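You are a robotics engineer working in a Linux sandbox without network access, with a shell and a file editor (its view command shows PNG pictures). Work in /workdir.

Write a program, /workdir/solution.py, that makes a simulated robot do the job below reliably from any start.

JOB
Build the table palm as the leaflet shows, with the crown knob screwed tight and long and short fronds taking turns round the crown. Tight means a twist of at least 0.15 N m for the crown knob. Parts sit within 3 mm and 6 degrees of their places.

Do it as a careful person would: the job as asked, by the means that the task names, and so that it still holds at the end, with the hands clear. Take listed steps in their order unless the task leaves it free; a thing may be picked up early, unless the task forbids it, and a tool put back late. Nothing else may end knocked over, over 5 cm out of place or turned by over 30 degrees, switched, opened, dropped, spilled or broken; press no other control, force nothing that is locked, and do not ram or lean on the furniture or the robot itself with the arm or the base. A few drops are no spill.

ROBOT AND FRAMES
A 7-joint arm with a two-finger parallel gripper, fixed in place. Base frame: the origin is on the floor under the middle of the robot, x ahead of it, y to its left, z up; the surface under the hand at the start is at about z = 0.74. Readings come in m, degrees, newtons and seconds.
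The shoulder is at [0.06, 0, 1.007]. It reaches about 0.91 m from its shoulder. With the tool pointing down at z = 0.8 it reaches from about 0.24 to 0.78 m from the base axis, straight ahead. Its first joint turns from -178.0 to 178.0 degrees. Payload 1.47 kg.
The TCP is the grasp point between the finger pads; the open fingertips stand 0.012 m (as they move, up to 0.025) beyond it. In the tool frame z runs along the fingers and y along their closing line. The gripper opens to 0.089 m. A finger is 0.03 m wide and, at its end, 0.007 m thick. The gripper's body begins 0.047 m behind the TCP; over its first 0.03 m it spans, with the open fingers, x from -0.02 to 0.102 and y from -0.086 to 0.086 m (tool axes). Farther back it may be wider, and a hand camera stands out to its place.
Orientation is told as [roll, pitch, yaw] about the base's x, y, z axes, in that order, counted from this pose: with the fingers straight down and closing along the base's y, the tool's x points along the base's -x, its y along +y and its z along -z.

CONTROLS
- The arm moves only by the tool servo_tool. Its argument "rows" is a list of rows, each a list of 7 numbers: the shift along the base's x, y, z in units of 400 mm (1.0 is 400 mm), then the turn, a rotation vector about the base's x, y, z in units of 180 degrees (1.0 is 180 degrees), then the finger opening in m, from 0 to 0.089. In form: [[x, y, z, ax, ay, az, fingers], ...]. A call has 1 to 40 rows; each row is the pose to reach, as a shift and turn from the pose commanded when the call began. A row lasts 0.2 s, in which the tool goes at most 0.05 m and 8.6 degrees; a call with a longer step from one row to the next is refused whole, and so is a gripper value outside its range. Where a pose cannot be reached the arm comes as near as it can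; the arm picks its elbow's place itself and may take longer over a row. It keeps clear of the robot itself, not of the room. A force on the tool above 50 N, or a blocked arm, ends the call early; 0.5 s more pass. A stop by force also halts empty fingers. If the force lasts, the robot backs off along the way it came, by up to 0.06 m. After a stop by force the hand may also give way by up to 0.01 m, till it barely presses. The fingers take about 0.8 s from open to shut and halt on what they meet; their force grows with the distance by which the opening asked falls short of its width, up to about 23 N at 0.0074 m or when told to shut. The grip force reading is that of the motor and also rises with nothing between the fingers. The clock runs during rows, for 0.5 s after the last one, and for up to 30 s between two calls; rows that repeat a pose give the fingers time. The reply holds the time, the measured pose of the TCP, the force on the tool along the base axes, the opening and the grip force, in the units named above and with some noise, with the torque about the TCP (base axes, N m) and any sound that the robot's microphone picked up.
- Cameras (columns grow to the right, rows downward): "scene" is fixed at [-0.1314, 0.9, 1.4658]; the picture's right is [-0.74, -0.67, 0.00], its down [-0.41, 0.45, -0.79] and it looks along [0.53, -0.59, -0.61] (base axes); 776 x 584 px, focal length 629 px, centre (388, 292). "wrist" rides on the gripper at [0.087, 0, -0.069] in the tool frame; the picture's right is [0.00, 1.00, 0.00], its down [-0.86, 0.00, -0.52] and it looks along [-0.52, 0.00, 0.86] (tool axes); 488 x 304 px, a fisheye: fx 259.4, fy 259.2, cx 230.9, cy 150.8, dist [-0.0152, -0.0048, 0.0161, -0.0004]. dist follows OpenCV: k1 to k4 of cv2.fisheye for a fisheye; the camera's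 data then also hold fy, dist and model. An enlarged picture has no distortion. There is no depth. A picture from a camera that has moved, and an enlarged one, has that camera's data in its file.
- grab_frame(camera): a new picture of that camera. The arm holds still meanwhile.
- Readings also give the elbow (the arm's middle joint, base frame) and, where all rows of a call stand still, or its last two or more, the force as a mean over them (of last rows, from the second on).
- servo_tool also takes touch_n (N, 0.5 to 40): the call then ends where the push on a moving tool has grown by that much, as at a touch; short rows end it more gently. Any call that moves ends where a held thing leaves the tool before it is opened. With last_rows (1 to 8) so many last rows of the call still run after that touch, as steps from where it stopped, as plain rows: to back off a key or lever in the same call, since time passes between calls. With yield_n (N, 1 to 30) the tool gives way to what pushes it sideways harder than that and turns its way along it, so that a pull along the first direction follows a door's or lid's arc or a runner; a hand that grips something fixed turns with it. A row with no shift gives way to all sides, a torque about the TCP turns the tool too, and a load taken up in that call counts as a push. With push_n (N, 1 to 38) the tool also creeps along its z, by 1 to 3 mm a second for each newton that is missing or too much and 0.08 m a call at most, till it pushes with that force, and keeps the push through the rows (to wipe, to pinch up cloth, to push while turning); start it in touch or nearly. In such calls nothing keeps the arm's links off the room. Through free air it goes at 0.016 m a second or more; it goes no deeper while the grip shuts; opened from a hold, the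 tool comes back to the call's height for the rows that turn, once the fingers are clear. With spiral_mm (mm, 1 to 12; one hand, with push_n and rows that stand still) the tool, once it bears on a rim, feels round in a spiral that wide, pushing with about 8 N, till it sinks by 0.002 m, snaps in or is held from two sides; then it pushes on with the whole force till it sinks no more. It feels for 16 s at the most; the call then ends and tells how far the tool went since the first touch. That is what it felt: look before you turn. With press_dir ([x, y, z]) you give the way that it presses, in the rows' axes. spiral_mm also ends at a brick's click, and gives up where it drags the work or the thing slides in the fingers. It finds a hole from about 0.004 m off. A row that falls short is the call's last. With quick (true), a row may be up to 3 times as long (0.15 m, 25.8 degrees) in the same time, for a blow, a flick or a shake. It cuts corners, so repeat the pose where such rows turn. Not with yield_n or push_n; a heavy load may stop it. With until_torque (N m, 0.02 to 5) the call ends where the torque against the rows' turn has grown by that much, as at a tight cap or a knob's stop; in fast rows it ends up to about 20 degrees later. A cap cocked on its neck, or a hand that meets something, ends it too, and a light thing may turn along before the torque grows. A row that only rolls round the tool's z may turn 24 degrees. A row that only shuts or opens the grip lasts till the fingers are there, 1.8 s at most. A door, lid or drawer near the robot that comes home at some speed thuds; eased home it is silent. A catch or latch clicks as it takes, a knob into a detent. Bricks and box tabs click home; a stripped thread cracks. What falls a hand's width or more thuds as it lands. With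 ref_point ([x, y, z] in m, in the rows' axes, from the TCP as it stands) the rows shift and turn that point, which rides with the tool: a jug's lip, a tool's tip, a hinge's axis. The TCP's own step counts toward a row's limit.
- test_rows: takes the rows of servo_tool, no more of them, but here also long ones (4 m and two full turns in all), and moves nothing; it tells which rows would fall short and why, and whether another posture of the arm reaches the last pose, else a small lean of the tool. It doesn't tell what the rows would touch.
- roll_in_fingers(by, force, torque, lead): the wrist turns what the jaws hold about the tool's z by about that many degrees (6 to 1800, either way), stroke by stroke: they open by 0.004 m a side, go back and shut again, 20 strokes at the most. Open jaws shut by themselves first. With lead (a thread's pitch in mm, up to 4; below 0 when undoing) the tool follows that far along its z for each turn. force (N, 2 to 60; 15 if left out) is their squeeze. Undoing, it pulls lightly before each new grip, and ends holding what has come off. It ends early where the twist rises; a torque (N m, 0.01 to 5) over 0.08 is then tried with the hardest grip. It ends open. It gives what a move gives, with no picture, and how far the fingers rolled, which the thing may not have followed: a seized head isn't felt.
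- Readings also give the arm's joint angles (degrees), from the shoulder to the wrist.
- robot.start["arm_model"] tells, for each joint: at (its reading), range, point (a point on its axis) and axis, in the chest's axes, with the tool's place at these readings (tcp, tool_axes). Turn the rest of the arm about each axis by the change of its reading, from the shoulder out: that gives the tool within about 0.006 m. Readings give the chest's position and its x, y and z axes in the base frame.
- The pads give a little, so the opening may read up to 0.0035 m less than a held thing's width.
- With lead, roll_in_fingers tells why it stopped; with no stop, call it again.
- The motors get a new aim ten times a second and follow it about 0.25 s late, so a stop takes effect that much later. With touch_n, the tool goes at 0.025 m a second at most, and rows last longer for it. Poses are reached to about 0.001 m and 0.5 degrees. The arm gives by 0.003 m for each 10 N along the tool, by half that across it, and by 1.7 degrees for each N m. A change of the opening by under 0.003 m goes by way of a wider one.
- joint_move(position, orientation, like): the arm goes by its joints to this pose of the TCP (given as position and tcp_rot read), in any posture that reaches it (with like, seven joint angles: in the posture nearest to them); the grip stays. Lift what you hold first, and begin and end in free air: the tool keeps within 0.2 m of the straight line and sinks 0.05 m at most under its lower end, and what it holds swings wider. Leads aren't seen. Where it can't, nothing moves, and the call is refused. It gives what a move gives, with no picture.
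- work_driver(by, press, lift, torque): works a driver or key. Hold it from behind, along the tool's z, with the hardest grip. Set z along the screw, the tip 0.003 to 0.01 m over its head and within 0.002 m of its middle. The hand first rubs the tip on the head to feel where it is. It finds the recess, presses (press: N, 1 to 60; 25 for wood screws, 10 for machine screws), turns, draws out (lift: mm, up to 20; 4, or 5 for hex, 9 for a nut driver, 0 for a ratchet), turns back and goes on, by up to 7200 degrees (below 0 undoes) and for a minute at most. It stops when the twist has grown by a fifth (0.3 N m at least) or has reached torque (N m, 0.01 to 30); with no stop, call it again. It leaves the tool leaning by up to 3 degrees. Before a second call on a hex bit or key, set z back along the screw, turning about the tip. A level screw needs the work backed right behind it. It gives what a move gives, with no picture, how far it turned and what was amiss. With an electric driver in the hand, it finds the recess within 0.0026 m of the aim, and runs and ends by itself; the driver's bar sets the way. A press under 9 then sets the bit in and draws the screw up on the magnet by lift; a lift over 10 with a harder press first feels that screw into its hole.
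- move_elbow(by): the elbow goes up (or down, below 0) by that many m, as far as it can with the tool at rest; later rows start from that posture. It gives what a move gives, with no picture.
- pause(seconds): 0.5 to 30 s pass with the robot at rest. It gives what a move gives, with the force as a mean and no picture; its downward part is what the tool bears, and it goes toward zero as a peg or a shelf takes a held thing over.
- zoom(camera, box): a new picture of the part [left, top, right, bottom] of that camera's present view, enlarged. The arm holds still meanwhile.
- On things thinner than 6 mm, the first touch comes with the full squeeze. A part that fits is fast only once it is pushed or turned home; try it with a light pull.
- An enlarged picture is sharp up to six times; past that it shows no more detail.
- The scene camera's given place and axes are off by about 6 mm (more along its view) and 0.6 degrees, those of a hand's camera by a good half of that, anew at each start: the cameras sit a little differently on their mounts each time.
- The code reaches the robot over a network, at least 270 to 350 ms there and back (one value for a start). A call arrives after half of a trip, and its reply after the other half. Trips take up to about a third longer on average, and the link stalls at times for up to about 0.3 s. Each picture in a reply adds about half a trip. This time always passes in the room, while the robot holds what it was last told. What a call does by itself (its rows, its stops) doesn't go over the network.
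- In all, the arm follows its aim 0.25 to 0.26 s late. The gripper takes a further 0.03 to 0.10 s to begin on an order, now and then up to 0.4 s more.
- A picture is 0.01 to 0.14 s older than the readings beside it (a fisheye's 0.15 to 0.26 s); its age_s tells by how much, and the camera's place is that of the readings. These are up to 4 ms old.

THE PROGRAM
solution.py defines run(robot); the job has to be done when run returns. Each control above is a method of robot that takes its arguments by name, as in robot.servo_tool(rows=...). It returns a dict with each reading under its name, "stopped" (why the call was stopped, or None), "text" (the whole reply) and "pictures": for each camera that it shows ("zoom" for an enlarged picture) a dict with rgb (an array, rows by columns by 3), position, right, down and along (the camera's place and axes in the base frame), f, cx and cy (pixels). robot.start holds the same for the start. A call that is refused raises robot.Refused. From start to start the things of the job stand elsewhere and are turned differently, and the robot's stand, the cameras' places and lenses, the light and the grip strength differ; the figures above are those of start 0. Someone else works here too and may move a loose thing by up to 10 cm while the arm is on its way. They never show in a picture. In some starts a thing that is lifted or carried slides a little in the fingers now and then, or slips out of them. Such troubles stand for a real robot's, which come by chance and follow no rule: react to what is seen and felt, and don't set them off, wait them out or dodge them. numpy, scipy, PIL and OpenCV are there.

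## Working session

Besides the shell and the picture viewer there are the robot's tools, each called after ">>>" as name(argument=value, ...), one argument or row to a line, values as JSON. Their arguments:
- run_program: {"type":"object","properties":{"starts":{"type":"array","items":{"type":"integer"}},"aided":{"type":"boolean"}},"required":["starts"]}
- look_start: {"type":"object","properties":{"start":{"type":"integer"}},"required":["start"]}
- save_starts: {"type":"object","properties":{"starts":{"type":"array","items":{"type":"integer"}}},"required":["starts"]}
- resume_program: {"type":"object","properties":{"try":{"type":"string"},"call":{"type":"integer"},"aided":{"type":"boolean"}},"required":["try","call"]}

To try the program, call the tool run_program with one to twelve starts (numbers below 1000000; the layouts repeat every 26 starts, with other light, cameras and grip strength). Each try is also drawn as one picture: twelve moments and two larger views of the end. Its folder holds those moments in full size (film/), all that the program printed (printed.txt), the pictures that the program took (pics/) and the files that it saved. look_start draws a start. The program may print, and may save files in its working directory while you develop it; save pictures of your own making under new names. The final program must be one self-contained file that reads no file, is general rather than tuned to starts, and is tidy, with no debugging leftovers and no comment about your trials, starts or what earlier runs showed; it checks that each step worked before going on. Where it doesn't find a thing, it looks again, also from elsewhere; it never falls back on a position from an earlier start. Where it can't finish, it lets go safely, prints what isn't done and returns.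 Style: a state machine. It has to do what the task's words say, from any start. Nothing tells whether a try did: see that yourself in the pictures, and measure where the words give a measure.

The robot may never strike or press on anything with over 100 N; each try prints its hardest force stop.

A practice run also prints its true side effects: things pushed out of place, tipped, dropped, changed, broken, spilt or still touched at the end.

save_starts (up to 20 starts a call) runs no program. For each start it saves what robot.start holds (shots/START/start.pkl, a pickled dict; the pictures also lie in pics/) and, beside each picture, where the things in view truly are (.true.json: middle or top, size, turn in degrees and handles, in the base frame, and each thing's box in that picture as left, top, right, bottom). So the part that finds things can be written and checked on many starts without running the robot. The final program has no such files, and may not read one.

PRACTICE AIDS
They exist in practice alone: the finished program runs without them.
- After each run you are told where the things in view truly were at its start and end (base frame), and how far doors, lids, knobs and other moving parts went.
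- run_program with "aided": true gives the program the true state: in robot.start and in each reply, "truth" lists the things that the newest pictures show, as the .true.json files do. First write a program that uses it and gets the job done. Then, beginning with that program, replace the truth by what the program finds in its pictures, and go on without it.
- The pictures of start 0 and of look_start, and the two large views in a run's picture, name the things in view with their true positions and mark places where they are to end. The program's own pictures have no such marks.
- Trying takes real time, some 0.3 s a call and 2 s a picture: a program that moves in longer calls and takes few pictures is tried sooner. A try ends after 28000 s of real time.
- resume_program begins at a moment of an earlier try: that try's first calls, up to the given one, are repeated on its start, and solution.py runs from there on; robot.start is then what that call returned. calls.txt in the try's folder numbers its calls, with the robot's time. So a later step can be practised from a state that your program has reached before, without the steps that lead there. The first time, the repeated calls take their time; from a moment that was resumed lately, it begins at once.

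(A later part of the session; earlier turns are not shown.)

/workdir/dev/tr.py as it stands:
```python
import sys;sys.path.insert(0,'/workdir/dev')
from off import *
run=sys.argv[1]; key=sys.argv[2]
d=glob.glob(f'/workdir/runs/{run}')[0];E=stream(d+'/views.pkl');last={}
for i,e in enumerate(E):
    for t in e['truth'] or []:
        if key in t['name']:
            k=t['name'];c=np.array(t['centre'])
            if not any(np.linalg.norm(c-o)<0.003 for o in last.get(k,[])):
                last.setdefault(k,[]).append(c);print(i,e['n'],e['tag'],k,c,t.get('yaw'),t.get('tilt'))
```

```bash
cd /workdir && cat src/a_core.py; cat dev/off.py dev/w1.py dev/nt.sh dev/cl.sh; bash dev/nt.sh 020 111 880 1400 170 | head -80
```

```text
"""Builds the table palm: trunk, coconut ring, crown, knob, then the long and the short fronds.

Lengths are in metres and angles in degrees. A pose is a 4 x 4 matrix in the base frame.
"""
import copy
import functools
import itertools

import cv2
import numpy as np
from scipy.optimize import least_squares
from scipy.spatial import ConvexHull, cKDTree
from scipy.spatial.transform import Rotation


class Trouble(Exception):
    """A step did not work; the state machine retries it."""


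class Lost(Trouble):
    """Something is not where it was; the state machine looks over the whole table again."""


# ---------------------------------------------------------------- poses

X, Y, Z = np.eye(3)
TOOL_DOWN = np.diag([-1.0, 1.0, -1.0])


def unit(v):
    v = np.asarray(v, float)
    return v / np.maximum(np.linalg.norm(v, axis=-1, keepdims=True), 1e-12)


def heading(azimuth, rise=0.0):
    a, r = np.radians([azimuth, rise])
    return np.array([np.cos(a) * np.cos(r), np.sin(a) * np.cos(r), np.sin(r)])


def azimuth_of(v):
    return np.degrees(np.arctan2(v[1], v[0]))


def wrap(angle):
    return (angle + 180.0) % 360.0 - 180.0


def angle_between(a, b):
    return np.degrees(np.arccos(np.clip(unit(a) @ unit(b), -1, 1)))


def pose(rotation=None, place=(0, 0, 0)):
    T = np.eye(4)
    if rotation is not None:
        T[:3, :3] = rotation
    T[:3, 3] = place
    return T


def spin(rotvec):
    return cv2.Rodrigues(np.radians(np.asarray(rotvec, float)))[0]


def rotvec_of(rotation):
    return Rotation.from_matrix(rotation).as_rotvec(degrees=True)


def frame(z, x):
    """The rotation with this z axis whose x axis is nearest to x."""
    z = unit(z)
    x = unit(x - z * (x @ z))
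    return np.column_stack([x, np.cross(z, x), z])


def upright(T, place):
    """The pose T set straight by the least turn and brought to this place."""
    axis = np.cross(T[:3, 2], Z)
    return pose(spin(angle_between(T[:3, 2], Z) * unit(axis)) @ T[:3, :3], place)


def inverse(T):
    return pose(T[:3, :3].T, -T[:3, :3].T @ T[:3, 3])


def apply(T, points):
    return np.asarray(points) @ T[:3, :3].T + T[:3, 3]


def shifted(T, by):
    return pose(T[:3, :3], T[:3, 3] + by)


def gap(A, B):
    """The distance and the angle between two poses."""
    cosine = (np.trace(A[:3, :3].T @ B[:3, :3]) - 1) / 2
    return np.linalg.norm(A[:3, 3] - B[:3, 3]), np.degrees(np.arccos(np.clip(cosine, -1, 1)))


def blend(A, B, share):
    turn = spin(share * rotvec_of(B[:3, :3] @ A[:3, :3].T))
    return pose(turn @ A[:3, :3], A[:3, 3] + share * (B[:3, 3] - A[:3, 3]))


def circle(radius, z=0.0, count=48):
    a = np.linspace(0, 2 * np.pi, count, endpoint=False)
    return np.column_stack([radius * np.cos(a), radius * np.sin(a), np.full(count, z)])


def grid(xs, ys, zs):
    return np.stack(np.meshgrid(xs, ys, zs, indexing="ij"), -1).reshape(-1, 3).astype(float)


# ---------------------------------------------------------------- the arm and the hand

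CAMERA = pose(frame(np.array([-0.5171, 0, 0.8559]), Y), [0.0867, 0, -0.0691])
WIDE_OPEN = 0.089


def finger_tip(opening):
    """How far the fingertips stand beyond the TCP."""
    return np.interp(opening, [0, 0.02, 0.036, 0.055, 0.075, 0.089], [0.025, 0.0247, 0.0236, 0.021, 0.0165, 0.012])


@functools.lru_cache(256)
def hand_boxes(opening):
    """The hand as boxes in the tool frame: their lower corners and their upper corners."""
    h, tip = opening / 2, finger_tip(opening)
    finger = [(0.015, h, h + 0.007, tip - 0.039, tip),
              (0.008, h + 0.007, h + 0.014, tip - 0.040, tip - 0.007),
              (0.014, h + 0.004, h + 0.018, tip - 0.072, tip - 0.039),
              (0.009, h + 0.018, h + 0.028, tip - 0.072, tip - 0.046),
              (0.009, h + 0.028, h + 0.040, tip - 0.080, tip - 0.055),
              (0.007, 0.040, 0.054 + 0.375 * opening, -0.085, tip - 0.060)]
    body = [(-0.022, 0.031, 0.051, -0.078, -0.047), (-0.030, 0.035, 0.051, -0.115, -0.078),
            (-0.040, 0.040, 0.052, -0.200, -0.115), (-0.057, -0.030, 0.017, -0.120, -0.079),
            (0.035, 0.080, 0.008, -0.125, -0.084), (0.074, 0.103, 0.016, -0.098, -0.060)]
    boxes = [((-x, y0, z0), (x, y1, z1)) for x, a, b, z0, z1 in finger for y0, y1 in ((a, b), (-b, -a))]
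    boxes += [((x0, -y, z0), (x1, y, z1)) for x0, x1, y, z0, z1 in body]
    return np.array(boxes).transpose(1, 0, 2)


@functools.lru_cache(256)
def hand_corners(opening):
    low, high = hand_boxes(opening)
    return low[:, None] + grid((0, 1), (0, 1), (0, 1)) * (high - low)[:, None]


class Kinematics:
    """The arm's joints, as the robot describes them at the start."""

    def __init__(self, start):
        model = start["arm_model"]
        chest = pose(np.array(start["chest axes"]).T, start["chest position"])
        self.zero = np.array(model["at"])
        self.low, self.high = np.array(model["range"]).T + [[4], [-4]]
        self.points = apply(chest, model["point"])
        self.axes = unit(np.array(model["axis"]) @ chest[:3, :3].T)
        self.home = chest @ pose(np.array(model["tool_axes"]).T, model["tcp"])
        self.home[:3, :3] = frame(self.home[:3, 2], self.home[:3, 0])
        self.shoulder = self.points[1]

    def forward(self, joints):
        """The tool's pose, and a point on each joint's axis with that axis."""
        R, t = np.eye(3), np.zeros(3)
        points, axes = np.empty((7, 3)), np.empty((7, 3))
        for i, change in enumerate(joints - self.zero):
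            points[i], axes[i] = R @ self.points[i] + t, R @ self.axes[i]
            R = R @ spin(self.axes[i] * change)
            t = points[i] - R @ self.points[i]
        return pose(R, t) @ self.home, points, axes

    def solve(self, goal, seed, relax=0.0):
        """Joints near the seed that reach the goal, or None. relax draws the elbow upright."""
        joints = np.array(seed, float)
        for count in range(40):
            T, points, axes = self.forward(joints)
            turn = cv2.Rodrigues(goal[:3, :3] @ T[:3, :3].T)[0].ravel()
            error = np.r_[goal[:3, 3] - T[:3, 3], 0.3 * turn]
            pull = relax if count < 10 else 0.0
            if not pull and np.linalg.norm(error) < 2e-4:
                return joints
            J = np.vstack([np.cross(axes, T[:3, 3] - points).T, 0.3 * axes.T])
            wish = -pull * np.radians(joints) * [0, 0, 1, 0, 0.3, 0, 0]
            step = np.degrees(wish + J.T @ np.linalg.solve(J @ J.T + 1e-4 * np.eye(6), error - J @ wish))
            joints += step * min(1.0, 25 / max(np.abs(step).max(), 1e-9))
            joints[:6] = np.clip(joints[:6], self.low[:6], self.high[:6])
        return None

    def posture(self, goal):
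        """A natural posture for the goal, elbow up and the wrist within its range, or None."""
        bearing = azimuth_of(goal[:3, 3] - self.shoulder)
        for swing in (0, 35, -35):
            seed = np.array([bearing - swing, 0, swing, 120, 0, 60, 0.0])
            level = self.forward(seed)[0]
            seed[6] = azimuth_of(level[:3, :3].T @ frame(level[:3, 2], goal[:3, 0])[:, 0])
            joints = self.solve(goal, seed, relax=0.0 if swing else 0.4)
            if joints is None:
                return None
            joints[6] = wrap(joints[6])
            if self.low[6] < joints[6] < self.high[6]:
                return joints
        return None

    def strain(self, joints):
        """0 for a comfortable posture, rising to about 1 at the end of a joint or with the arm stretched out."""
        room = np.minimum(joints - self.low, self.high - joints).min()
        return max(1 - room / 15, 0) + max(1 - joints[3] / 35, 0)

    def is_easy(self, goal):
        joints = self.posture(goal)
        return joints is not None and self.strain(joints) < 0.9

    def links(self, joints):
        """Centres of balls that cover the arm from the elbow to the wrist. Near its base the arm minds itself."""
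        points = self.forward(joints)[1]
        balls = np.vstack([np.linspace(points[3], points[4], 7), np.linspace(points[4], points[6], 3)[1:]])
        return balls[np.linalg.norm(balls[:, :2] - self.shoulder[:2], axis=1) > 0.165]


class Obstacles:
    """Points to keep clear of, each with a margin of its own.

    floor gives the height of the ground under points; canopy gives a height that is safe even if things were moved.
    """
    LINK_RADIUS = 0.065

    def __init__(self, clouds, floor, canopy):
        self.points = np.vstack([points for points, _ in clouds])
        self.margins = np.concatenate([np.zeros(len(points)) + margin for points, margin in clouds])
        self.tree = cKDTree(self.points)
        self.floor, self.canopy = floor, canopy

    def within(self, centre, radius):
        near = np.linalg.norm(self.points - centre, axis=1) < radius
        return Obstacles([(self.points[near], self.margins[near]), (centre[None] - Z, 0.0)], self.floor, self.canopy)

    def hand(self, tool, opening, sweep=0.0):
        """The least distance of the hand, as it comes so far along its fingers. Its tips may go close to the ground."""
        corners = apply(tool, hand_corners(opening).reshape(-1, 3))
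        heights = corners[:, 2] - self.floor(corners)
        clear = min(heights[16:].min(), max(heights[:16].min(), 6 * heights[:16].min() - 0.003), 0.03)
        x, y, z = np.float32(tool[:3, :3].T @ (self.points - tool[:3, 3]).T)
        y = np.abs(y)
        near = (z < 0.055) & (z > -0.29) & (y < 0.11) & (x < 0.135) & (x > -0.09) & ((z < -0.015) | (np.abs(x) < 0.045))
        if clear > 0 and near.any():
            low, high = hand_boxes(opening)
            low, high = np.float32(low - sweep * Z)[high[:, 1] > 0], np.float32(high)[high[:, 1] > 0]
            beyond = [np.maximum(low[:, [i]] - v[near], v[near] - high[:, [i]]) for i, v in enumerate((x, y, z))]
            distance = np.sqrt(sum(np.maximum(b, 0) ** 2 for b in beyond)) + np.minimum(np.maximum.reduce(beyond), 0)
            clear = min(clear, (distance.min(0) - self.margins[near]).min())
        return clear

    def cloud(self, points, radius=0.0):
        distance, nearest = self.tree.query(points, distance_upper_bound=radius + 0.06)
        distance -= np.append(self.margins, 0)[nearest]
        return np.minimum(distance, points[:, 2] - self.floor(points)).min(initial=1.0) - radius

    def way_out(self, place):
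        """The level direction that leads away from what stands higher than this place."""
        offsets = place - self.points
        return unit(offsets[(offsets[:, 2] < -0.04) & (np.linalg.norm(offsets[:, :2], axis=1) < 0.2)].sum(0) * [1, 1, 0])

    def hides(self, eye, target, radius):
        """The share of a ball round the target that things between it and the eye cover."""
        depth = np.linalg.norm(target - eye)
        local = (self.points - eye) @ frame(target - eye, X + 0.1 * Y)
        local = local[(local[:, 2] > 0.02) & (local[:, 2] < depth - 0.035)]
        seen = local[:, :2] * depth / local[:, 2:]
        cells = np.floor(seen[np.linalg.norm(seen, axis=1) < radius] / radius * 3)
        return len(np.unique(cells, axis=0)) / 32
import sys;sys.path.insert(0,'/workdir/dev')
from sol import *
import pickle,time,json,glob
from mont import mont
np.set_printoptions(precision=4,suppress=True,linewidth=200)
def old(s):
    D=pickle.load(open(f'/workdir/runs/009_start{s}/log.pkl','rb'));cam=CameraSetup();V=[]
    for e in D['log']:
        if e['cam']=='wrist':
            v=View(e['pic'],cam,pose(e['R'],e['p']),e['opening']);v.tag=e['tag'];V.append(v)
    for v in V: v.update()
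    return V,D,cam
def stream(path):
    out=[]
    with open(path,'rb') as f:
        while True:
            try: out.append(pickle.load(f))
            except EOFError: return out
def load(run,calibrated=True):
    d=glob.glob(f'/workdir/runs/{run}')[0];E=stream(d+'/views.pkl');cam=CameraSetup();V=[]
    cam.offsets=[e['off'] for e in E]
    if calibrated: cam.mount=E[-1]['mount'];cam.gains=E[-1]['gains']
    for e in E:
        v=View.__new__(View);v.raw=e['raw'];v.size=v.raw.shape[1::-1];v.focal=e['f'];v.centre=e['c'];v.camera=cam;v.tool=e['tool'];v.opening=e['opening'];v.told=e['told']
        v.tag=e['tag'];v.e=e;v.index=len(V);v.update();V.append(v)
    return V,pickle.load(open(d+'/start.pkl','rb')),cam
KINDS={k.name:k for k in TRUNK+[KNOB,LONG,SHORT]}
def states(run):
    d=glob.glob(f'/workdir/runs/{run}')[0];st=pickle.load(open(d+'/start.pkl','rb'));out=[]
    for name,call,nv,table,pot,leaflet,rack,boards,loose,built,part,inh,goal in stream(d+'/states.pkl'):
        s=Site(table,Kinematics(st).shoulder);s.pot,s.leaflet,s.rack,s.boards=pot,leaflet,rack,boards
        s.loose=[Part(KINDS[n],T) for n,T in loose];s.built=[Part(KINDS[n],T) for n,T in built]
        p=None if not part else next((q for q in s.loose if q.kind.name==part[0] and np.allclose(q.pose,part[1])),Part(KINDS[part[0]],part[1]))
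        out.append(dict(name=name,call=call,view=nv,site=s,part=p,in_hand=inh,goal=goal))
    return out
def overlay(v,pts=(),size=None,colour=(255,0,0),gamma=1):
    im=(255*(v.raw/255)**gamma).astype(np.uint8).copy()
    for P in pts:
        for q in v.project(P): cv2.circle(im,tuple(int(x) for x in q.clip(-999,999).round()),1,colour,-1)
    return im
def outline(v,kind,T,im=None,colour=(255,0,0)):
    im=v.raw.copy() if im is None else im
    c,_=cv2.findContours(np.uint8(v.draw(kind.bodies(T))),cv2.RETR_LIST,cv2.CHAIN_APPROX_NONE);cv2.drawContours(im,c,-1,colour,1);return im
import re
def calls(run):
    C={}
    for l in open(glob.glob(f'/workdir/runs/{run}')[0]+'/calls.log'):
        m=re.search(r"t ([\d.]+) (\[.*?\]) (\[.*?\]) F (\[.*?\]) M (\[.*?\]) w (\S+)",l)
        if m: C[int(l.split()[0])]=(pose(Rotation.from_euler('xyz',eval(m[3]),degrees=True).as_matrix()@TOOL_DOWN,eval(m[2])),np.array(eval(m[4])),float(m[6]),l)
    return C
class Stub:
    Refused=KeyError
    def __init__(s,st): s.start=st
def arm_at(st,v,tool=None,width=None):
    a=Arm(Stub(st));a.tool=v.tool.copy() if tool is None else tool;a.aim=a.tool.copy();a.joints=v.e['joints'].copy();a.width=v.opening if width is None else width;a.opening=a.width;return a
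def state_at(S,call,name):
    return [s for s in S if s['call']<=call and s['name']==name][-1]
import sys;sys.path.insert(0,'/workdir/dev')
from off import *
def joints_at(run,call):
    return None
def case(run,call,name):
    S=states(run);V,st,cam=load(run);C=calls(run);e=state_at(S,call,name);site=e['site']
    c=max(k for k in C if k<=call);arm=arm_at(st,V[e['view']-1],C[c][0],C[c][2]);arm.joints=arm.joints_model.posture(arm.tool);arm.load=apply(e['in_hand'],e['part'].kind.cloud)
    return e,site,arm,V
if __name__=='__main__':
  for run,call,name,h in (('020_start110',687,'set_down',.04),('020_start110',833,'set_down',.04),('020_start113',1150,'plant',.075)):
    e,site,arm,V=case(run,call,name);ob=site.obstacles();print(run,call,arm.tool[:3,3],arm.joints.round(),site.pot[:3,3],len(site.built),arm.clearance(ob,arm.aim,arm.joints))
    g=shifted(e['goal'],h*Z)@inverse(e['in_hand']);p=arm.joints_model.posture(g);print(' goal',g[:3,3],p,p is not None and arm.clearance(ob,g,p))
    if p is None: continue
    R=[]
    for corners in arm.ways(arm.joints,g,p,ob):
        path=arm.rows_along(corners);c=[(arm.clearance(ob,T),arm.clearance(ob,T,j)) for j,T in path];k=np.argmin([x[1] for x in c])
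        R.append((c[k][1],f"{[round(float(arm.joints_model.forward(j)[0][2,3]),2) for j in corners[2:5]]} {k}/{len(path)} {np.round(c[k],3)} {path[k][1][:3,3].round(2)}"))
    for r in sorted(R)[::-1][:4]: print('  ',r[1])
e,site,arm,V=case('020_start110',724,'park')
mont([outline(V[146],SHORT,V[146].tool@e['in_hand'],(255*(V[146].raw/255)**.7).astype(np.uint8)),outline(V[145],SHORT,e['part'].pose)],4,'/workdir/pics/m.png')
# run start from to
awk -v a=$3 -v b=$4 '{n=substr($1,2)+0; if(n>=a&&n<=b) print}' runs/$1_start$2/notes.txt | sed 's/\[\([0-9]*\) \(v[0-9]*\)\] */\1 \2 /; s/  */ /g; s/\[ /[/g; s/ frond//; s/trunk //; s/| truth/|/g' | cut -c1-${5:-150}
# run start from to
sed -n "$3,$4p" runs/$1_start$2/calls.log | grep -v " zoom " | sed 's/\["joints.*//; s/STOP stopped in row \([0-9]*\): \(.\{0,40\}\).*/STOP\1 \2/; s/the force on the tool changed by as much/touch/; s/ servo_tool//; s/ M \[[^]]*\]//; s/.rows.: //; s/.touch_n.: /t/; s/, /,/g' | cut -c1-${5:-190}
884 v149 press 3 part at [308.1 73.3 970.5] off [-1.6 0.7 26.4] F [-0.9 1.2 -0.2]
891 v149 press 3 part at [308.9 73.1 970.6] off [-0.5 0.5 26.5] F [-0.3 -0.3 0.9]
898 v149 press 3 part at [310.6 71.4 967.8] off [0.2 -0.5 23.7] F [0.2 0.4 0.3]
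907 v149 press 3 part at [310. 71.6 953.6] off [1.2 -0.3 9.5] F [3.7 -0.4 1. ]
908 v149 press 10 part at [309.9 71.5 953.5] off [-0.1 0.2 8.4] F [3.2 0. 0.8]
911 v149 >> check_frond short t 1839.4
917 v151 crownfit (array([0.4, -0.1, 0. ]), np.float64(1.9), ' | d[-1. 0.1 1.1] yaw-128 tilt0', 'my yaw', np.float64(-172.7))
917 v151 planted q0.95 [-0.6 -0.8 -0.2] [0.6 0.6 -0.5] | d[-0.9 1.6 3.1] yaw-128 tilt3
917 v151 >> choose short t 1848.8
917 v151 >> inspect short t 1848.8
923 v153 refit q0.96 moved 1.3 [408.3 -72.7 766.9] yaw1 tilt3.6 | d[0. 0.9 0.8] yaw0 tilt3
923 v153 >> choose short t 1860.5
923 v153 >> inspect short t 1860.5
929 v155 refit q0.93 moved 0.7 [241.9 -364.4 749.7] yaw-0 tilt67.1 | d[0.2 -1. -0.5] yaw0 tilt67
929 v155 >> inspect_holder short t 1871.8
935 v157 holder [-0.8 -0.5 0. ]
935 v157 >> pick short t 1885.1
935 v157 plan park cost 21.5 tilt 33/66 tip [11. 2. 19.] x [0.5 -0.5 0.7] goal [268. -202.7 767.1] yaw-180 tilt0.0
940 v158 refit q0.91 moved 0.2 [241.9 -364.4 749.9] yaw0 tilt67.7 | d[0.4 -0.6 -0. ] yaw0 tilt67
945 v158 width 0.0123
945 v158 >> lift short t 1903.5
948 v158 >> park short t 1907.9
951 v159 inhand prior | d[-0.3 0. -0. ] yaw-179 tilt0 KEPT [0. 0. 0.] [0. 0. 0.] | d[-0.3 0. -0. ] yaw-179 tilt0
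959 v159 press 3 part at [268.5 -203. 766.2] off [0.5 -0.3 6.1] F [-0.9 -0.3 0.2]
960 v159 press 5 part at [268.6 -203.1 766.2] off [0. -0.1 5.1] F [-0.1 -0.7 1.2]
963 v159 >> inspect short t 1933.9
972 v161 refit q0.95 moved 1.5 [266.7 -202.1 767.2] yaw179 tilt3.0 | d[-1.7 1.7 1.7] yaw180 tilt3
972 v161 >> pick short t 1955.8
972 v161 plan plant cost 22.0 tilt 27/30 tip [16. 0. 16.] x [0.9 0. 0.5] goal [306.9 100.6 951.1] yaw142 tilt0.0
977 v162 refit q0.95 moved 0.7 [267.2 -201.8 767.6] yaw179 tilt3.1 | d[-1.3 2.1 2. ] yaw180 tilt3
982 v162 width 0.0078
982 v162 >> lift short t 1983.1
985 v162 weight 0.1
986 v162 >> plant short t 1989.9
990 v163 crownfit (array([-0.4, 1.3, 0. ]), np.float64(-1.5), ' | d[-0.4 -0.6 1.1] yaw-130 tilt0', 'my yaw', np.float64(-174.1))
993 v164 inhand prior | d[-1.3 1.3 3.3] yaw142 tilt3 KEPT [0. 0. 0.] [0. 0. 0.] | d[-1.3 1.3 3.3] yaw142 tilt3
998 v164 press 3 part at [307.5 102.4 973.6] off [0.7 1.8 29.6] F [-2.2 2.2 -0.3]
1005 v164 press 3 part at [307.8 101.5 968.7] off [1.1 1. 24.7] F [-4.3 2.9 0.5]
1013 v164 press 3 part at [307.5 101.4 968.6] off [1.3 -0.8 24.5] F [0. -0.2 -0.2]
1020 v164 press 3 part at [306.8 101.9 968.7] off [0.9 -0.3 24.6] F [-0.9 0.4 0.7]
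1027 v164 press 3 part at [306.4 102.6 965.6] off [0.3 0.2 21.5] F [0.2 0.2 -0.2]
1028 v164 press 10 part at [306.5 102.9 965.6] off [0.2 0.4 20.5] F [-0.9 0.7 1. ]
1029 v164 ease 0.0078 0.0078 7.0 [0.08 -0.03 0.32]
1030 v164 press 5.0 part at [306.6 103. 965.3] off [0.2 0.4 20.2] F [0.1 -0.6 0.1]
1033 v164 >> check_frond short t 2065.3
1039 v166 crownfit None
1039 v166 planted q0.00 [-7.3 -18.9 -2.4] [-47.7 5.2 -23.6] | d[27.9 47.8 22.1] yaw-175 tilt3
1039 v166 !! check_frond Lost the short is not seen in its place
1039 v166 >> recover short t 2073.5
1039 v166 >> survey short t 2073.5
1079 v177 pot [0.8 1.3 0. ]
1079 v177 >> map_table short t 2129.3
1079 v177 map [('shorfr', 0.93)] cpu 15
1079 v177 >> measure_crown short t 2129.3
1090 v180 crownfit (array([0.2, 0.2, 0. ]), np.float64(-1.9), ' | d[-0.5 -0.8 1.1] yaw-130 tilt0', 'my yaw', np.float64(-174.6))
1090 v180 crown [322.5 89.2 929.1] yaw-175 tilt0.0 | d[-0.5 -0.8 1.1] yaw-130 tilt0
1090 v180 >> choose short t 2160.6
1090 v180 >> inspect short t 2160.6
1098 v182 refit q0.95 moved 1.3 [409.9 -71.6 766.7] yaw1 tilt3.7 | d[0.7 1. 0.5] yaw0 tilt3
1098 v182 >> choose short t 2175.8
1098 v182 >> inspect short t 2175.8
1106 v184 refit q0.95 moved 0.6 [409.5 -71.9 767.1] yaw1 tilt3.8 | d[0.3 0.6 0.9] yaw0 tilt3
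1106 v184 >> choose short t 2199.5
1106 v184 !! choose Lost no short is in sight and in reach
1106 v184 >> recover short t 2199.5
1106 v184 >> survey short t 2199.5
1150 v195 pot None
1150 v195 >> map_table short t 2270.0
1150 v195 map [('shorfr', 0.92)] cpu 13
1150 v195 >> measure_crown short t 2270.0
1159 v198 crownfit None
1159 v198 !! measure_crown Lost the crown's slots are not in sight
1159 v198 >> recover short t 2297.4
1159 v198 >> survey short t 2297.4
1197 v209 pot [-1.1 3.2 0. ]
1197 v209 >> map_table short t 2348.7
1197 v209 map [('shorfr', 0.93)] cpu 10
1197 v209 >> measure_crown short t 2348.7
1208 v212 crownfit (array([0.3, 0.8, 0. ]), np.float64(1.1), ' | d[-0.7 -0.7 1.1] yaw-130 tilt0', 'my yaw', np.float64(-174.5))
1208 v212 crown [322.3 89.3 929.1] yaw-174 tilt0.0 | d[-0.7 -0.7 1.1] yaw-130 tilt0
```

```bash
cd /workdir && bash dev/nt.sh 020 114 560 760 170 | head -90; python dev/tr.py 020_start114 frond | head -40
```

```text
561 v119 crownfit (array([0.3, -0.3, 0. ]), np.float64(-0.8), ' | d[-0.1 0.3 -0.4] yaw108 tilt0', 'my yaw', np.float64(-27.2))
564 v120 inhand prior | d[0.5 -0.4 -0.2] yaw19 tilt1 KEPT [0. 0. 0.] [0. 0. 0.] | d[0.5 -0.4 -0.2] yaw19 tilt1
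569 v120 press 3 part at [510.5 144.7 962.9] off [0.5 -0.3 20.3] F [0.7 -2.7 1.1]
576 v120 press 3 part at [510.3 144.4 951.1] off [-0.2 0.8 8.5] F [-0.3 -0.1 0.3]
577 v120 press 10 part at [510.7 144.5 951.1] off [0.4 0.1 7.5] F [0.2 0.3 0.4]
580 v120 >> check_frond short t 1262.5
586 v122 crownfit (array([0.3, -0.3, 0. ]), np.float64(-0.7), ' | d[-0.1 0.3 -0.4] yaw108 tilt0', 'my yaw', np.float64(-27.1))
586 v122 planted q0.97 [-0.5 0.2 0.3] [0.4 0.5 0.3] | d[-1.7 0.4 1.7] yaw18 tilt3
586 v122 >> choose short t 1277.2
586 v122 >> inspect short t 1277.2
593 v123 !! inspect Trouble servo_tool was refused: row 1 steps farther than a row can; nothing moved
593 v123 >> recover short t 1307.6
593 v123 >> choose short t 1307.6
593 v123 >> inspect short t 1307.6
601 v125 refit q0.96 moved 1.3 [319.9 -87.6 766.6] yaw-0 tilt3.9 | d[0.8 -0.9 0.3] yaw0 tilt3
601 v125 >> pick short t 1328.7
601 v125 plan plant cost 29.0 tilt 6/10 tip [9. 0. 16.] x [1. 0. 0.2] goal [484.6 157.7 949.6] yaw108 tilt0.0
604 v126 refit q0.96 moved 0.4 [320.1 -87.8 766.4] yaw-0 tilt4.0 | d[1. -1. -0.1] yaw0 tilt3
607 v126 width 0.008
607 v126 >> lift short t 1343.5
610 v126 weight 0.27
611 v126 >> plant short t 1350.2
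614 v127 crownfit None
614 v127 knobfit [1.7 0.1 0. ] 0.81 0.09 
614 v127 pot None
617 v128 inhand prior | d[0.2 0.5 -0.6] yaw108 tilt1 KEPT [0. 0. 0.] [0. 0. 0.] | d[0.2 0.5 -0.6] yaw108 tilt1
622 v128 press 3 part at [485.1 157.8 950.8] off [0.5 0.1 8.2] F [-0.7 -0.6 0.3]
623 v128 press 10 part at [485.3 157.8 950.7] off [0.2 0. 7.1] F [0.4 -0.6 0.7]
626 v128 >> check_frond short t 1373.9
632 v130 crownfit (array([-0.1, 0.2, 0. ]), np.float64(-0.2), ' | d[-0.2 0.6 -0.4] yaw108 tilt0', 'my yaw', np.float64(-27.3))
632 v130 planted q0.97 [-0.6 0.8 0.5] [1.8 0.7 0.8] | d[-0.1 -1.7 1.7] yaw108 tilt3
632 v130 >> choose short t 1381.9
632 v130 >> inspect short t 1381.9
638 v132 refit q0.96 moved 1.3 [459.6 -152.4 767.1] yaw1 tilt4.0 | d[0.5 0.2 0.8] yaw0 tilt3
638 v132 >> pick short t 1392.8
638 v132 plan plant cost 22.2 tilt 26/30 tip [16. 0. 16.] x [0.9 0. 0.5] goal [497. 119.2 949.6] yaw-72 tilt0.0
641 v133 refit q0.96 moved 0.2 [459.7 -152.4 767.1] yaw0 tilt4.2 | d[0.7 -0.1 0.6] yaw0 tilt3
644 v133 width 0.008
644 v133 >> lift short t 1406.4
647 v133 weight -0.02
648 v133 >> plant short t 1412.6
651 v134 crownfit (array([-0.1, -0.7, 0. ]), np.float64(-0.0), ' | d[-0.3 -0.1 -0.4] yaw108 tilt0', 'my yaw', np.float64(-27.3))
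654 v135 inhand prior | d[0.5 -0.5 -0.1] yaw-72 tilt1 KEPT [0. 0. 0.] [0. 0. 0.] | d[0.5 -0.5 -0.1] yaw-72 tilt1
661 v135 press 3 part at [497.1 119.3 951.7] off [0.1 -0. 9. ] F [0.2 2.6 0.4]
662 v135 press 10 part at [497. 119.3 951.7] off [0. 0.1 8. ] F [0.1 4.4 1. ]
665 v135 >> check_frond short t 1439.3
671 v137 crownfit (array([-0.1, -0.5, 0. ]), np.float64(0.3), ' | d[-0.3 0.1 -0.4] yaw108 tilt0', 'my yaw', np.float64(-27.0))
671 v137 planted q0.96 [-0.4 -0.2 0.2] [1.4 0.4 0.5] | d[-0.5 1.6 1.7] yaw-72 tilt3
671 v137 >> choose short t 1448.9
671 v137 >> inspect short t 1448.9
677 v139 refit q0.96 moved 1.5 [235.5 52. 741.4] yaw54 tilt55.6 | d[0.5 0.4 -0.9] yaw54 tilt56
677 v139 >> inspect_holder short t 1461.5
683 v141 holder [0.2 -0.3 0. ]
683 v141 >> pick short t 1479.1
683 v141 plan park cost 19.4 tilt 41/66 tip [12. -2. 21.] x [0.5 -0.5 0.7] goal [319.6 -87.8 765.6] yaw-180 tilt0.0
686 v142 refit q0.96 moved 0.1 [235.4 52. 741.4] yaw55 tilt56.3 | d[0.4 0.5 -0.8] yaw54 tilt56
691 v142 width 0.0149
691 v142 >> lift short t 1494.9
694 v142 >> park short t 1499.2
697 v143 inhand prior | d[-4.9 -13.7 -2.8] yaw149 tilt23 KEPT [0. 0. 0.] [0. 0. 0.] | d[-4.9 -13.7 -2.8] yaw149 tilt23
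700 v143 press 3 part at [319. -87.8 781.1] off [-0.6 0.1 22.6] F [-0.6 0.6 0.4]
707 v143 press 3 part at [320.3 -87.5 781. ] off [-0.1 -0.2 22.4] F [-1.2 -0.4 0.2]
714 v143 press 3 part at [319.4 -87.1 780.7] off [-0.1 -0.3 22.2] F [-0.4 0. 0.3]
719 v143 press 3 part at [319.6 -89.4 780.1] off [0. -0.1 21.6] F [0.2 0.7 0.4]
725 v143 press 3 part at [318.1 -88.3 779.3] off [0.2 -0.4 20.6] F [-0.7 0. 0.3]
732 v143 press 3 part at [321.2 -85.9 769.1] off [0.3 0.4 10.5] F [0.9 -0.4 0.9]
733 v143 press 5 part at [321.6 -85.3 768.3] off [0.4 0.6 8.7] F [-0.2 1.3 2.5]
736 v143 >> inspect short t 1565.9
743 v145 refit None
743 v145 !! inspect Lost the short is not where it was
743 v145 >> recover short t 1585.7
743 v145 >> survey short t 1585.7
0 4 survey long frond [ 0.382 -0.022  0.775] 0.0 3
0 4 survey short frond [ 0.509 -0.087  0.794] 0.0 3
0 4 survey long frond [ 0.382 -0.152  0.775] 0.0 3
0 4 survey short frond [ 0.369 -0.087  0.794] 0.0 3
0 4 survey long frond [ 0.549 -0.34   0.768] -58.0 162
0 4 survey short frond [0.285 0.079 0.742] 54.0 56
0 4 survey long frond [ 0.377 -0.341  0.757] -155.0 13
0 4 survey short frond [ 0.509 -0.152  0.794] 0.0 3
87 377 plant long frond [0.527 0.031 1.023] -27.0 1
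88 380 plant long frond [0.563 0.102 1.024] -27.0 1
89 390 check_frond long frond [0.564 0.101 0.96 ] -27.0 3
94 414 plant long frond [0.456 0.247 1.031] 63.0 1
95 417 plant long frond [0.528 0.209 1.033] 63.0 1
96 434 check_frond long frond [0.528 0.212 0.96 ] 63.0 3
101 457 plant long frond [0.384 0.103 1.032] -117.0 1
102 460 plant long frond [0.454 0.067 1.032] -117.0 1
103 474 check_frond long frond [0.454 0.065 0.96 ] -117.0 3
108 505 inspect long frond [0.426 0.444 0.765] 0.0 13
112 525 plant long frond [0.419 0.174 1.033] 153.0 1
113 537 check_frond long frond [0.418 0.176 0.96 ] 153.0 3
118 561 plant short frond [0.529 0.236 1.052] 19.0 1
119 564 plant short frond [0.554 0.16  1.051] 19.0 1
120 583 check_frond short frond [0.557 0.16  0.979] 18.0 3
126 614 plant short frond [0.394 0.178 1.09 ] 108.0 1
127 617 plant short frond [0.47  0.203 1.089] 108.0 1
128 629 check_frond short frond [0.47  0.205 0.979] 108.0 3
133 651 plant short frond [0.436 0.05  1.089] -72.0 1
134 654 plant short frond [0.513 0.074 1.089] -72.0 1
135 668 check_frond short frond [0.512 0.072 0.979] -72.0 3
142 697 park short frond [ 0.277 -0.075  0.85 ] 149.0 23
143 740 inspect short frond [ 0.18  -0.006  0.055] -140.0 68
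```

```bash
cd /workdir && cat dev/trace.py | head -120; cat dev/dbg.py | head -70
```

```text
# ---- tracing of the job (development only)
def _short(T):
    return f"{(T[:3,3]*1000).round(1)} yaw{azimuth_of(T[:3,0]):.0f} tilt{angle_between(T[:3,2],Z):.1f}"
def _truth_near(name, p):
    T = [t for t in (_TRUTH[0] or []) if name.split()[-1] in t['name']]
    if not T: return ''
    t = min(T, key=lambda t: np.linalg.norm(p - t['centre']))
    return f" | truth d{((p - t['centre'])*1000).round(1)} yaw{t['yaw']:.0f} tilt{t['tilt']}"
def _wrap_state(name):
    f = getattr(Job, name)
    def g(self):
        TAG[0] = name; t = _time.process_time()
        note('>>', name, self.part.kind.name if self.part else '', 't', self.arm.reply['time'])
        if name == 'pick':
            h = self.plan.hold; tool = self.part.pose @ h.grasp
            note('   plan', self.deliver.__name__, f'cost {self.plan.cost:.1f} tilt {angle_between(tool[:3,2],-Z):.0f}/{angle_between((self.plan.goal@h.grasp)[:3,2],-Z):.0f} tip', (apply(h.grasp, finger_tip(h.width)*Z)*1000).round(), 'x', h.grasp[:3,0].round(1), 'goal', _short(self.plan.goal))
        _pk.dump((name, _CALLS[0], len(LOG), self.site.table, self.site.pot, self.site.leaflet, self.site.rack, self.site.boards, [(p.kind.name, p.pose) for p in self.site.loose], [(p.kind.name, p.pose) for p in self.site.built],
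                  self.part and (self.part.kind.name, self.part.pose), self.in_hand, self.plan and self.plan.goal), open('states.pkl', 'ab'))
        try: r = f(self)
        except Trouble as e:
            note('!!', name, type(e).__name__, e); raise
        if name == 'map_table':
            note('   map', sorted((p.kind.name.split()[0][:4] + p.kind.name.split()[-1][:2], round(float(p.quality), 2)) for p in self.site.loose), 'cpu', round(_time.process_time() - t))
        if name == 'measure_crown': note('   crown', _short(self.site.crown().pose), _truth_near('slotted', self.site.crown().middle))
        if name == 'pick': note('   width', self.arm.width)
        return r
    g.__name__ = name
    setattr(Job, name, g)
for _n in [n for n, f in vars(Job).items() if callable(f) and getattr(f, '__code__', None) and f.__code__.co_argcount == 1 and n not in ('run', '__init__', 'update_views', 'load_bodies', 'check_load', 'check_pot', 'hold_over_rod', 'leave_loose', 'carry_low', 'carry')]: _wrap_state(_n)
_refit, _inhand, _fit_pot, _fit_frond = refit, fit_in_hand, fit_pot, fit_frond
def refit(views, part, site):
    r = _refit(views, part, site)
    note('   refit', None if r is None else f'q{r.quality:.2f} moved {gap(r.pose, part.pose)[0]*1000:.1f} ' + _short(r.pose) + _truth_near(r.kind.name, r.middle)); return r
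def fit_in_hand(view, part, site):
    T = _inhand(view, part, site); a = inverse(view.tool)
    note('   inhand', 'prior', _truth_near(part.kind.name, part.middle), 'KEPT' if T is part.pose else '', (((a @ T)[:3,3] - (a @ part.pose)[:3,3])*1000).round(1), rotvec_of((a @ T)[:3,:3] @ (a @ part.pose)[:3,:3].T).round(1), _truth_near(part.kind.name, apply(T, part.kind.middle))); return T
def fit_pot(views, T, *a, **k):
    r = _fit_pot(views, T, *a, **k)
    if TAG[0] not in ('calibrate',): note('   pot', None if r is None else ((r[:3,3] - T[:3,3])*1000).round(1))
    return r
def fit_frond(views, frond, site, covers, cells, **o):
    r = _fit_frond(views, frond, site, covers, cells, **o)
    if TAG[0] == 'check_frond':
        d = inverse(frond.pose) @ r.pose
        note('   planted', f'q{r.quality:.2f}', (d[:3,3]*1000).round(1), rotvec_of(d[:3,:3]).round(1), _truth_near(r.kind.name, apply(_JOB[0].plan.goal, r.kind.middle)))
    return r
_fit_crown, _on_trunk, _psthere, _fit_outline = fit_crown, on_trunk, palm_still_there, fit_outline
def fit_crown(views, site, covers=()):
    r = _fit_crown(views, site, covers); c = site.crown()
    note('   crownfit', None if r is None else (((r[:3,3]-c.pose[:3,3])*1000).round(1), round(wrap(azimuth_of(r[:3,0])-azimuth_of(c.pose[:3,0])),1), _truth_near('slotted', apply(r, c.kind.middle)), 'my yaw', round(azimuth_of(r[:3,0]),1))); return r
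def on_trunk(view, part):
    r = _on_trunk(view, part); note('   on_trunk', r, round(angle_between(view.eye-part.middle, Z)), _truth_near(part.kind.name, part.middle)); return r
def fit_outline(views, shape, T, *a, **k):
    r = _fit_outline(views, shape, T, *a, **k)
    if shape is KNOB and TAG[0] in ('tighten', 'plant', 'check_knob'): note('   knobfit', ((r[0][:3,3]-T[:3,3])*1000).round(1), round(r[1],2), round(r[2],2), _truth_near('knob', apply(r[0], KNOB.middle)))
    return r
_press = Job.press_down
def _logged_press(self, tool, touch):
    r = _press(self, tool, touch); T = self.arm.tool @ self.in_hand
    note('   press', touch, 'part at', (T[:3,3]*1000).round(1), 'off', ((self.arm.tool[:3,3]-tool[:3,3])*1000).round(1), 'F', self.arm.force); return r
Job.press_down = _logged_press
_print = print
def print(*a, **k):
    if 'file' in k: _print(*a, **k)
    elif a[0].startswith('Not done'): note(*a)
_fit_holder, _weight, _ease = fit_holder, Arm.weight, Arm.ease_grip
def fit_holder(views, holder, site):
    r = _fit_holder(views, holder, site); note('   holder', None if r is None else ((r[:3,3]-holder[:3,3])*1000).round(1)); return r
def _w(self):
    r = _weight(self); note('   weight', round(r, 2)); return r
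def _e(self):
    w = self.width; _ease(self); note('   ease', w, self.width, self.reply['grasp_force'], self.force)
Arm.weight, Arm.ease_grip = _w, _e
Job.PATIENCE = 8
_JOB = [None]
def run(robot):
    _JOB[0] = Job(Spy(robot)); _JOB[0].run(); note('END', len(_JOB[0].site.built), _JOB[0].arm.reply['time'], 'cpu', round(_time.process_time()))
# ---- debug layer (development only)
import pickle as _pk, time as _time
LOG = []
TAG = ['']
_shoot = Arm.shoot
def _logged_shoot(self, target, radius):
    v = _shoot(self, target, radius)
    e = dict(tag=TAG[0], raw=v.raw, f=v.focal, c=v.centre, told=v.told, tool=v.tool, opening=v.opening, off=self.camera.offsets[-1],
             target=np.array(target), time=self.reply.get('time'), truth=_TRUTH[0], n=_CALLS[0], mount=self.camera.mount.copy(), gains=self.camera.gains.copy(), joints=self.joints.copy())
    v.index = len(LOG); LOG.append(1)
    with open('views.pkl', 'ab') as f: _pk.dump(e, f)
    return v
Arm.shoot = _logged_shoot
_TRUTH = [None]; _CALLS = [0]
def note(*a):
    with open('notes.txt', 'a') as f: print(f'[{_CALLS[0]} v{len(LOG)}]', *a, file=f)
class Spy:
    def __init__(self, robot):
        self._r = robot; self.start = robot.start; self.Refused = robot.Refused
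        _TRUTH[0] = robot.start.get('truth')
        _pk.dump(dict(robot.start), open('start.pkl', 'wb'))
    def __getattr__(self, name):
        fn = getattr(self._r, name)
        def call(**k):
            _CALLS[0] += 1
            try: r = fn(**k)
            except self._r.Refused as e:
                with open('calls.log', 'a') as f: print(_CALLS[0], name, 'REFUSED', e, file=f)
                raise
            if r.get('truth') is not None and name in ('zoom', 'grab_frame'): _TRUTH[0] = r['truth']
            with open('calls.log', 'a') as f:
                print(_CALLS[0], TAG[0], name, {a: (len(b) if a == 'rows' else b) for a, b in k.items()}, 't', r.get('time'), r.get('position'), r.get('tcp_rot'), 'F', r.get('mean force', r.get('wrist_force')), 'M', r.get('moment'), 'w', r.get('opening'), r.get('grasp_force'),
                      'STOP ' + str(r['stopped']) if r.get('stopped') else '', [l for l in r.get('text', '').split('\n') if l.split(':')[0] not in _KNOWN][:6] if name != 'zoom' else '', file=f)
            return r
        return call
_KNOWN = {'time', 'position', 'tcp_rot', 'wrist_force', 'moment', 'opening', 'grasp_force', 'joint angles', 'elbow', 'chest position', 'chest axes', 'mean force', ''}
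np.set_printoptions(precision=4, suppress=True, linewidth=200)
```

```bash
cd /workdir && for f in runs/01[4-9]_start*/notes.txt runs/020_start*/notes.txt; do awk -v f=$f '/refit q/{r=$0} /plan (park|set_down)/{p=$0; pr=r} /width/{ if(p!="" && $NF>0.0100 && $NF<0.02){ print f, $NF; print "   ", p; print "   ", r}; p=""} /no proper hold/{ if(p!=""){print f,"NOHOLD"; print "   ",p; print "   ", r}; p=""}' $f; done | sed 's/runs\///; s/\/notes.txt//; s/  */ /g; s/\[ /[/g; s/goal.*//; s/| truth//; s/moved [0-9.]*//' | paste - - - | cut -c1-230
```

```text
014_start3 0.0128	 [889 v165] plan park cost 19.4 tilt 33/66 tip [13. 0. 22.] x [0.5 -0.5 0.7] 	 [892 v166] refit q0.94  [394.9 73.5 749.1] yaw131 tilt67.5  d[-0.8 0.5 -0.4] yaw130 tilt67
014_start3 0.0129	 [974 v185] plan park cost 19.4 tilt 32/66 tip [13. -0. 22.] x [0.5 0.5 0.7] 	 [977 v186] refit q0.93  [465.6 -251. 748.5] yaw-56 tilt67.6  d[0. -0.8 -0.4] yaw-56 tilt68
015_start0 NOHOLD	 [135 v26] plan park cost 3.6 tilt 13/0 tip [9. 0. 6.] x [1. 0. 0.] 	 [138 v27] refit q0.95  [613.6 -68. 758.7] yaw-60 tilt13.6  d[0.8 -0.4 -0.5] yaw-60 tilt13
015_start0 0.0126	 [163 v31] plan park cost 23.0 tilt 44/51 tip [11. 5. 20.] x [-0.4 0.8 -0.5] 	 [166 v32] refit q0.93  [460.9 -331.8 748. ] yaw-170 tilt69.1  d[-0.7 -0. -1. ] yaw-170 tilt70
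015_start0 0.0135	 [250 v43] plan set_down cost 19.0 tilt 25/25 tip [13. -2. 22.] x [-0.6 0. -0.8] 	 [253 v44] refit q0.93  [348.6 138. 748.4] yaw-154 tilt68.8  d[-0.4 -0.1 -1.6] yaw-153 tilt70
015_start10 0.0126	 [308 v87] plan park cost 43.9 tilt 29/68 tip [13. -1. 13.] x [-0.6 -0.6 -0.4] 	 [311 v88] refit q0.84  [328.9 -298.5 747.1] yaw-161 tilt76.9  d[-1.1 -0.5 -1.4] yaw-161 tilt78
015_start2 0.0128	 [193 v40] plan park cost 18.9 tilt 38/58 tip [12. -1. 20.] x [0.4 -0.6 0.6] 	 [196 v41] refit q0.93  [412.7 -49.4 754.9] yaw149 tilt75.9  d[-0.4 0.3 -0.7] yaw149 tilt76
015_start4 0.0122	 [70 v23] plan park cost 19.5 tilt 44/51 tip [11. 5. 20.] x [-0.4 0.8 -0.5] 	 [73 v24] refit q0.92  [305.8 -321. 753.4] yaw-46 tilt82.3  d[0.9 -0.8 0.4] yaw-46 tilt82
015_start4 0.0127	 [162 v37] plan park cost 23.2 tilt 39/58 tip [11. 4. 19.] x [0.4 -0.6 0.6] 	 [165 v38] refit q0.95  [728.7 -291.4 748.2] yaw170 tilt66.9  d[-1.1 0.1 -1.1] yaw170 tilt67
015_start8 0.0125	 [132 v42] plan park cost 18.6 tilt 40/58 tip [11. 4. 19.] x [-0.4 0.6 -0.6] 	 [135 v43] refit q0.90  [400.5 -172.4 750.3] yaw-109 tilt65.3  d[-0.3 -1. -0.3] yaw-109 tilt67
015_start9 0.0128	 [207 v40] plan park cost 21.6 tilt 29/66 tip [13. 0. 22.] x [0.5 -0.5 0.7] 	 [212 v41] refit q0.94  [332.9 104.9 748.4] yaw118 tilt69.7  d[0.2 0.9 -0.3] yaw118 tilt70
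017_start26 0.0129	 [798 v146] plan set_down cost 16.1 tilt 20/20 tip [15. 2. 15.] x [-0.7 0.5 -0.5] 	 [801 v147] refit q0.91  [333.9 615.7 749.9] yaw-52 tilt63.9  d[0.6 -0.7 0.1] yaw-53 tilt64
017_start26 0.0131	 [828 v151] plan park cost 33.8 tilt 28/68 tip [13. 1. 13.] x [0.6 -0.6 0.4] 	 [831 v152] refit q0.86  [328. 539.5 754.9] yaw-7 tilt79.7  d[0.2 0.5 -0.4] yaw-7 tilt78
017_start26 0.0123	 [1014 v191] plan park cost 18.4 tilt 37/58 tip [11. 4. 19.] x [-0.4 0.6 -0.6] 	 [1017 v192] refit q0.92  [463.5 -328.7 748.5] yaw-168 tilt68.5  d[-1.6 0.2 -0.8] yaw-168 tilt70
017_start26 0.0134	 [1239 v219] plan set_down cost 18.5 tilt 25/25 tip [13. -2. 22.] x [-0.6 0. -0.8] 	 [1242 v220] refit q0.92  [348.1 137.9 748.7] yaw-154 tilt68.8  d[-0.8 -0.2 -1.1] yaw-153 tilt70
017_start26 0.0133	 [1268 v224] plan park cost 20.4 tilt 33/66 tip [11. 2. 19.] x [0.5 -0.5 0.7] 	 [1271 v225] refit q0.94  [325.9 406.5 757. ] yaw-10 tilt67.4  d[0.8 0.1 -0.4] yaw-10 tilt67
017_start28 0.0127	 [1063 v214] plan park cost 16.5 tilt 30/66 tip [12. -2. 21.] x [0.5 -0.5 0.7] 	 [1066 v215] refit q0.92  [413.2 -49.5 755.3] yaw149 tilt75.6  d[-0.4 0. -0.8] yaw149 tilt76
017_start35 0.0128	 [840 v156] plan park cost 32.7 tilt 24/68 tip [13. -1. 13.] x [-0.6 -0.6 -0.4] 	 [845 v157] refit q0.87  [496.5 653.5 748.6] yaw-134 tilt71.0  d[-0.1 0.2 -0.1] yaw-134 tilt71
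018_start54 NOHOLD	 [233 v48] plan set_down cost 4.4 tilt 20/20 tip [-8. -5. 13.] x [0.8 0.5 -0.3] 	 [236 v49] refit q0.95  [267.2 29.7 740.2] yaw0 tilt0.0
020_start104 0.0125	 [596 v114] plan park cost 18.5 tilt 37/58 tip [11. 4. 19.] x [-0.4 0.6 -0.6] 	 [599 v115] refit q0.92  [461.2 -330.9 748.7] yaw-169 tilt68.4  d[-1.6 0.3 -1.1] yaw-169 tilt70
020_start104 0.0132	 [759 v142] plan set_down cost 17.8 tilt 24/24 tip [13. -2. 22.] x [-0.6 0. -0.8] 	 [762 v143] refit q0.92  [348.3 137.9 748.3] yaw-154 tilt68.3  d[-0.6 -0.1 -1. ] yaw-153 tilt70
020_start104 0.0132	 [793 v147] plan park cost 22.9 tilt 29/66 tip [13. 0. 22.] x [0.5 -0.5 0.7] 	 [796 v148] refit q0.91  [340.3 419.5 756.6] yaw-10 tilt69.1  d[0.6 -0.7 -0.2] yaw-10 tilt70
020_start106 0.013	 [1073 v183] plan park cost 18.8 tilt 37/58 tip [12. -1. 20.] x [0.4 -0.6 0.6] 	 [1076 v184] refit q0.92  [413.6 -49.4 755.6] yaw150 tilt75.6  d[-0.4 0.9 -0.3] yaw149 tilt76
020_start106 0.0122	 [1146 v202] plan park cost 32.2 tilt 30/66 tip [11. 2. 19.] x [0.5 -0.5 0.7] 	 [1149 v203] refit q0.92  [403.4 -209. 757.4] yaw103 tilt70.1  d[-0.1 1.3 0.7] yaw102 tilt70
020_start107 0.0124	 [713 v137] plan park cost 21.6 tilt 40/58 tip [11. 4. 19.] x [0.4 -0.6 0.6] 	 [716 v138] refit q0.95  [395.1 73.8 749.3] yaw131 tilt67.4  d[-0.7 0.8 -0.2] yaw130 tilt67
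020_start108 0.0128	 [633 v130] plan park cost 22.5 tilt 39/58 tip [11. 4. 19.] x [-0.4 0.6 -0.6] 	 [636 v131] refit q0.94  [728.4 -291.4 748.4] yaw170 tilt66.5  d[-1.3 0.3 -1.3] yaw170 tilt67
020_start108 0.0126	 [754 v157] plan park cost 20.6 tilt 44/51 tip [11. 5. 20.] x [-0.4 0.8 -0.5] 	 [757 v158] refit q0.93  [305.4 -320.9 752.7] yaw-46 tilt81.7  d[0.7 -0.7 -0.2] yaw-46 tilt82
020_start110 0.0137	 [676 v138] plan set_down cost 27.3 tilt 30/30 tip [14. -2. 24.] x [-0.6 0. -0.8] 	 [679 v139] refit q0.92  [693.1 265.6 748.8] yaw-116 tilt66.3  d[-0.7 -1. -1.4] yaw-116 tilt67
020_start110 0.0147	 [712 v145] plan park cost 18.3 tilt 39/58 tip [11. -4. 19.] x [-0.4 0.6 -0.6] 	 [715 v146] refit q0.95  [298. 305.3 749.6] yaw-33 tilt66.4  d[0.1 -0.5 -0.5] yaw-33 tilt67
020_start111 0.0128	 [829 v142] plan park cost 26.9 tilt 34/66 tip [11. 2. 19.] x [0.5 -0.5 0.7] 	 [832 v143] refit q0.91  [503.2 116.1 749.2] yaw-16 tilt66.4  d[0.2 -0.6 -0. ] yaw-16 tilt67
020_start111 0.0123	 [935 v157] plan park cost 21.5 tilt 33/66 tip [11. 2. 19.] x [0.5 -0.5 0.7] 	 [940 v158] refit q0.91  [241.9 -364.4 749.9] yaw0 tilt67.7  d[0.4 -0.6 -0. ] yaw0 tilt67
020_start113 0.0127	 [963 v173] plan park cost 18.3 tilt 37/58 tip [11. 4. 19.] x [0.4 -0.6 0.6] 	 [966 v174] refit q0.95  [332.9 104.8 748.9] yaw118 tilt70.0  d[0.3 0.8 0.1] yaw118 tilt70
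020_start114 0.0149	 [683 v141] plan park cost 19.4 tilt 41/66 tip [12. -2. 21.] x [0.5 -0.5 0.7] 	 [686 v142] refit q0.96  [235.4 52. 741.4] yaw55 tilt56.3  d[0.4 0.5 -0.8] yaw54 tilt56
020_start115 0.0129	 [813 v130] plan park cost 25.0 tilt 40/58 tip [11. 4. 19.] x [-0.4 0.6 -0.6] 	 [816 v131] refit q0.93  [286.2 66.8 749. ] yaw-76 tilt66.2  d[-0.5 -1. -1.6] yaw-76 tilt67
020_start115 0.0127	 [903 v143] plan park cost 18.6 tilt 36/58 tip [11. 4. 19.] x [-0.4 0.6 -0.6] 	 [906 v144] refit q0.93  [567.6 -372.1 748.2] yaw-140 tilt68.1  d[-0.6 -0.7 -0.8] yaw-140 tilt70
```

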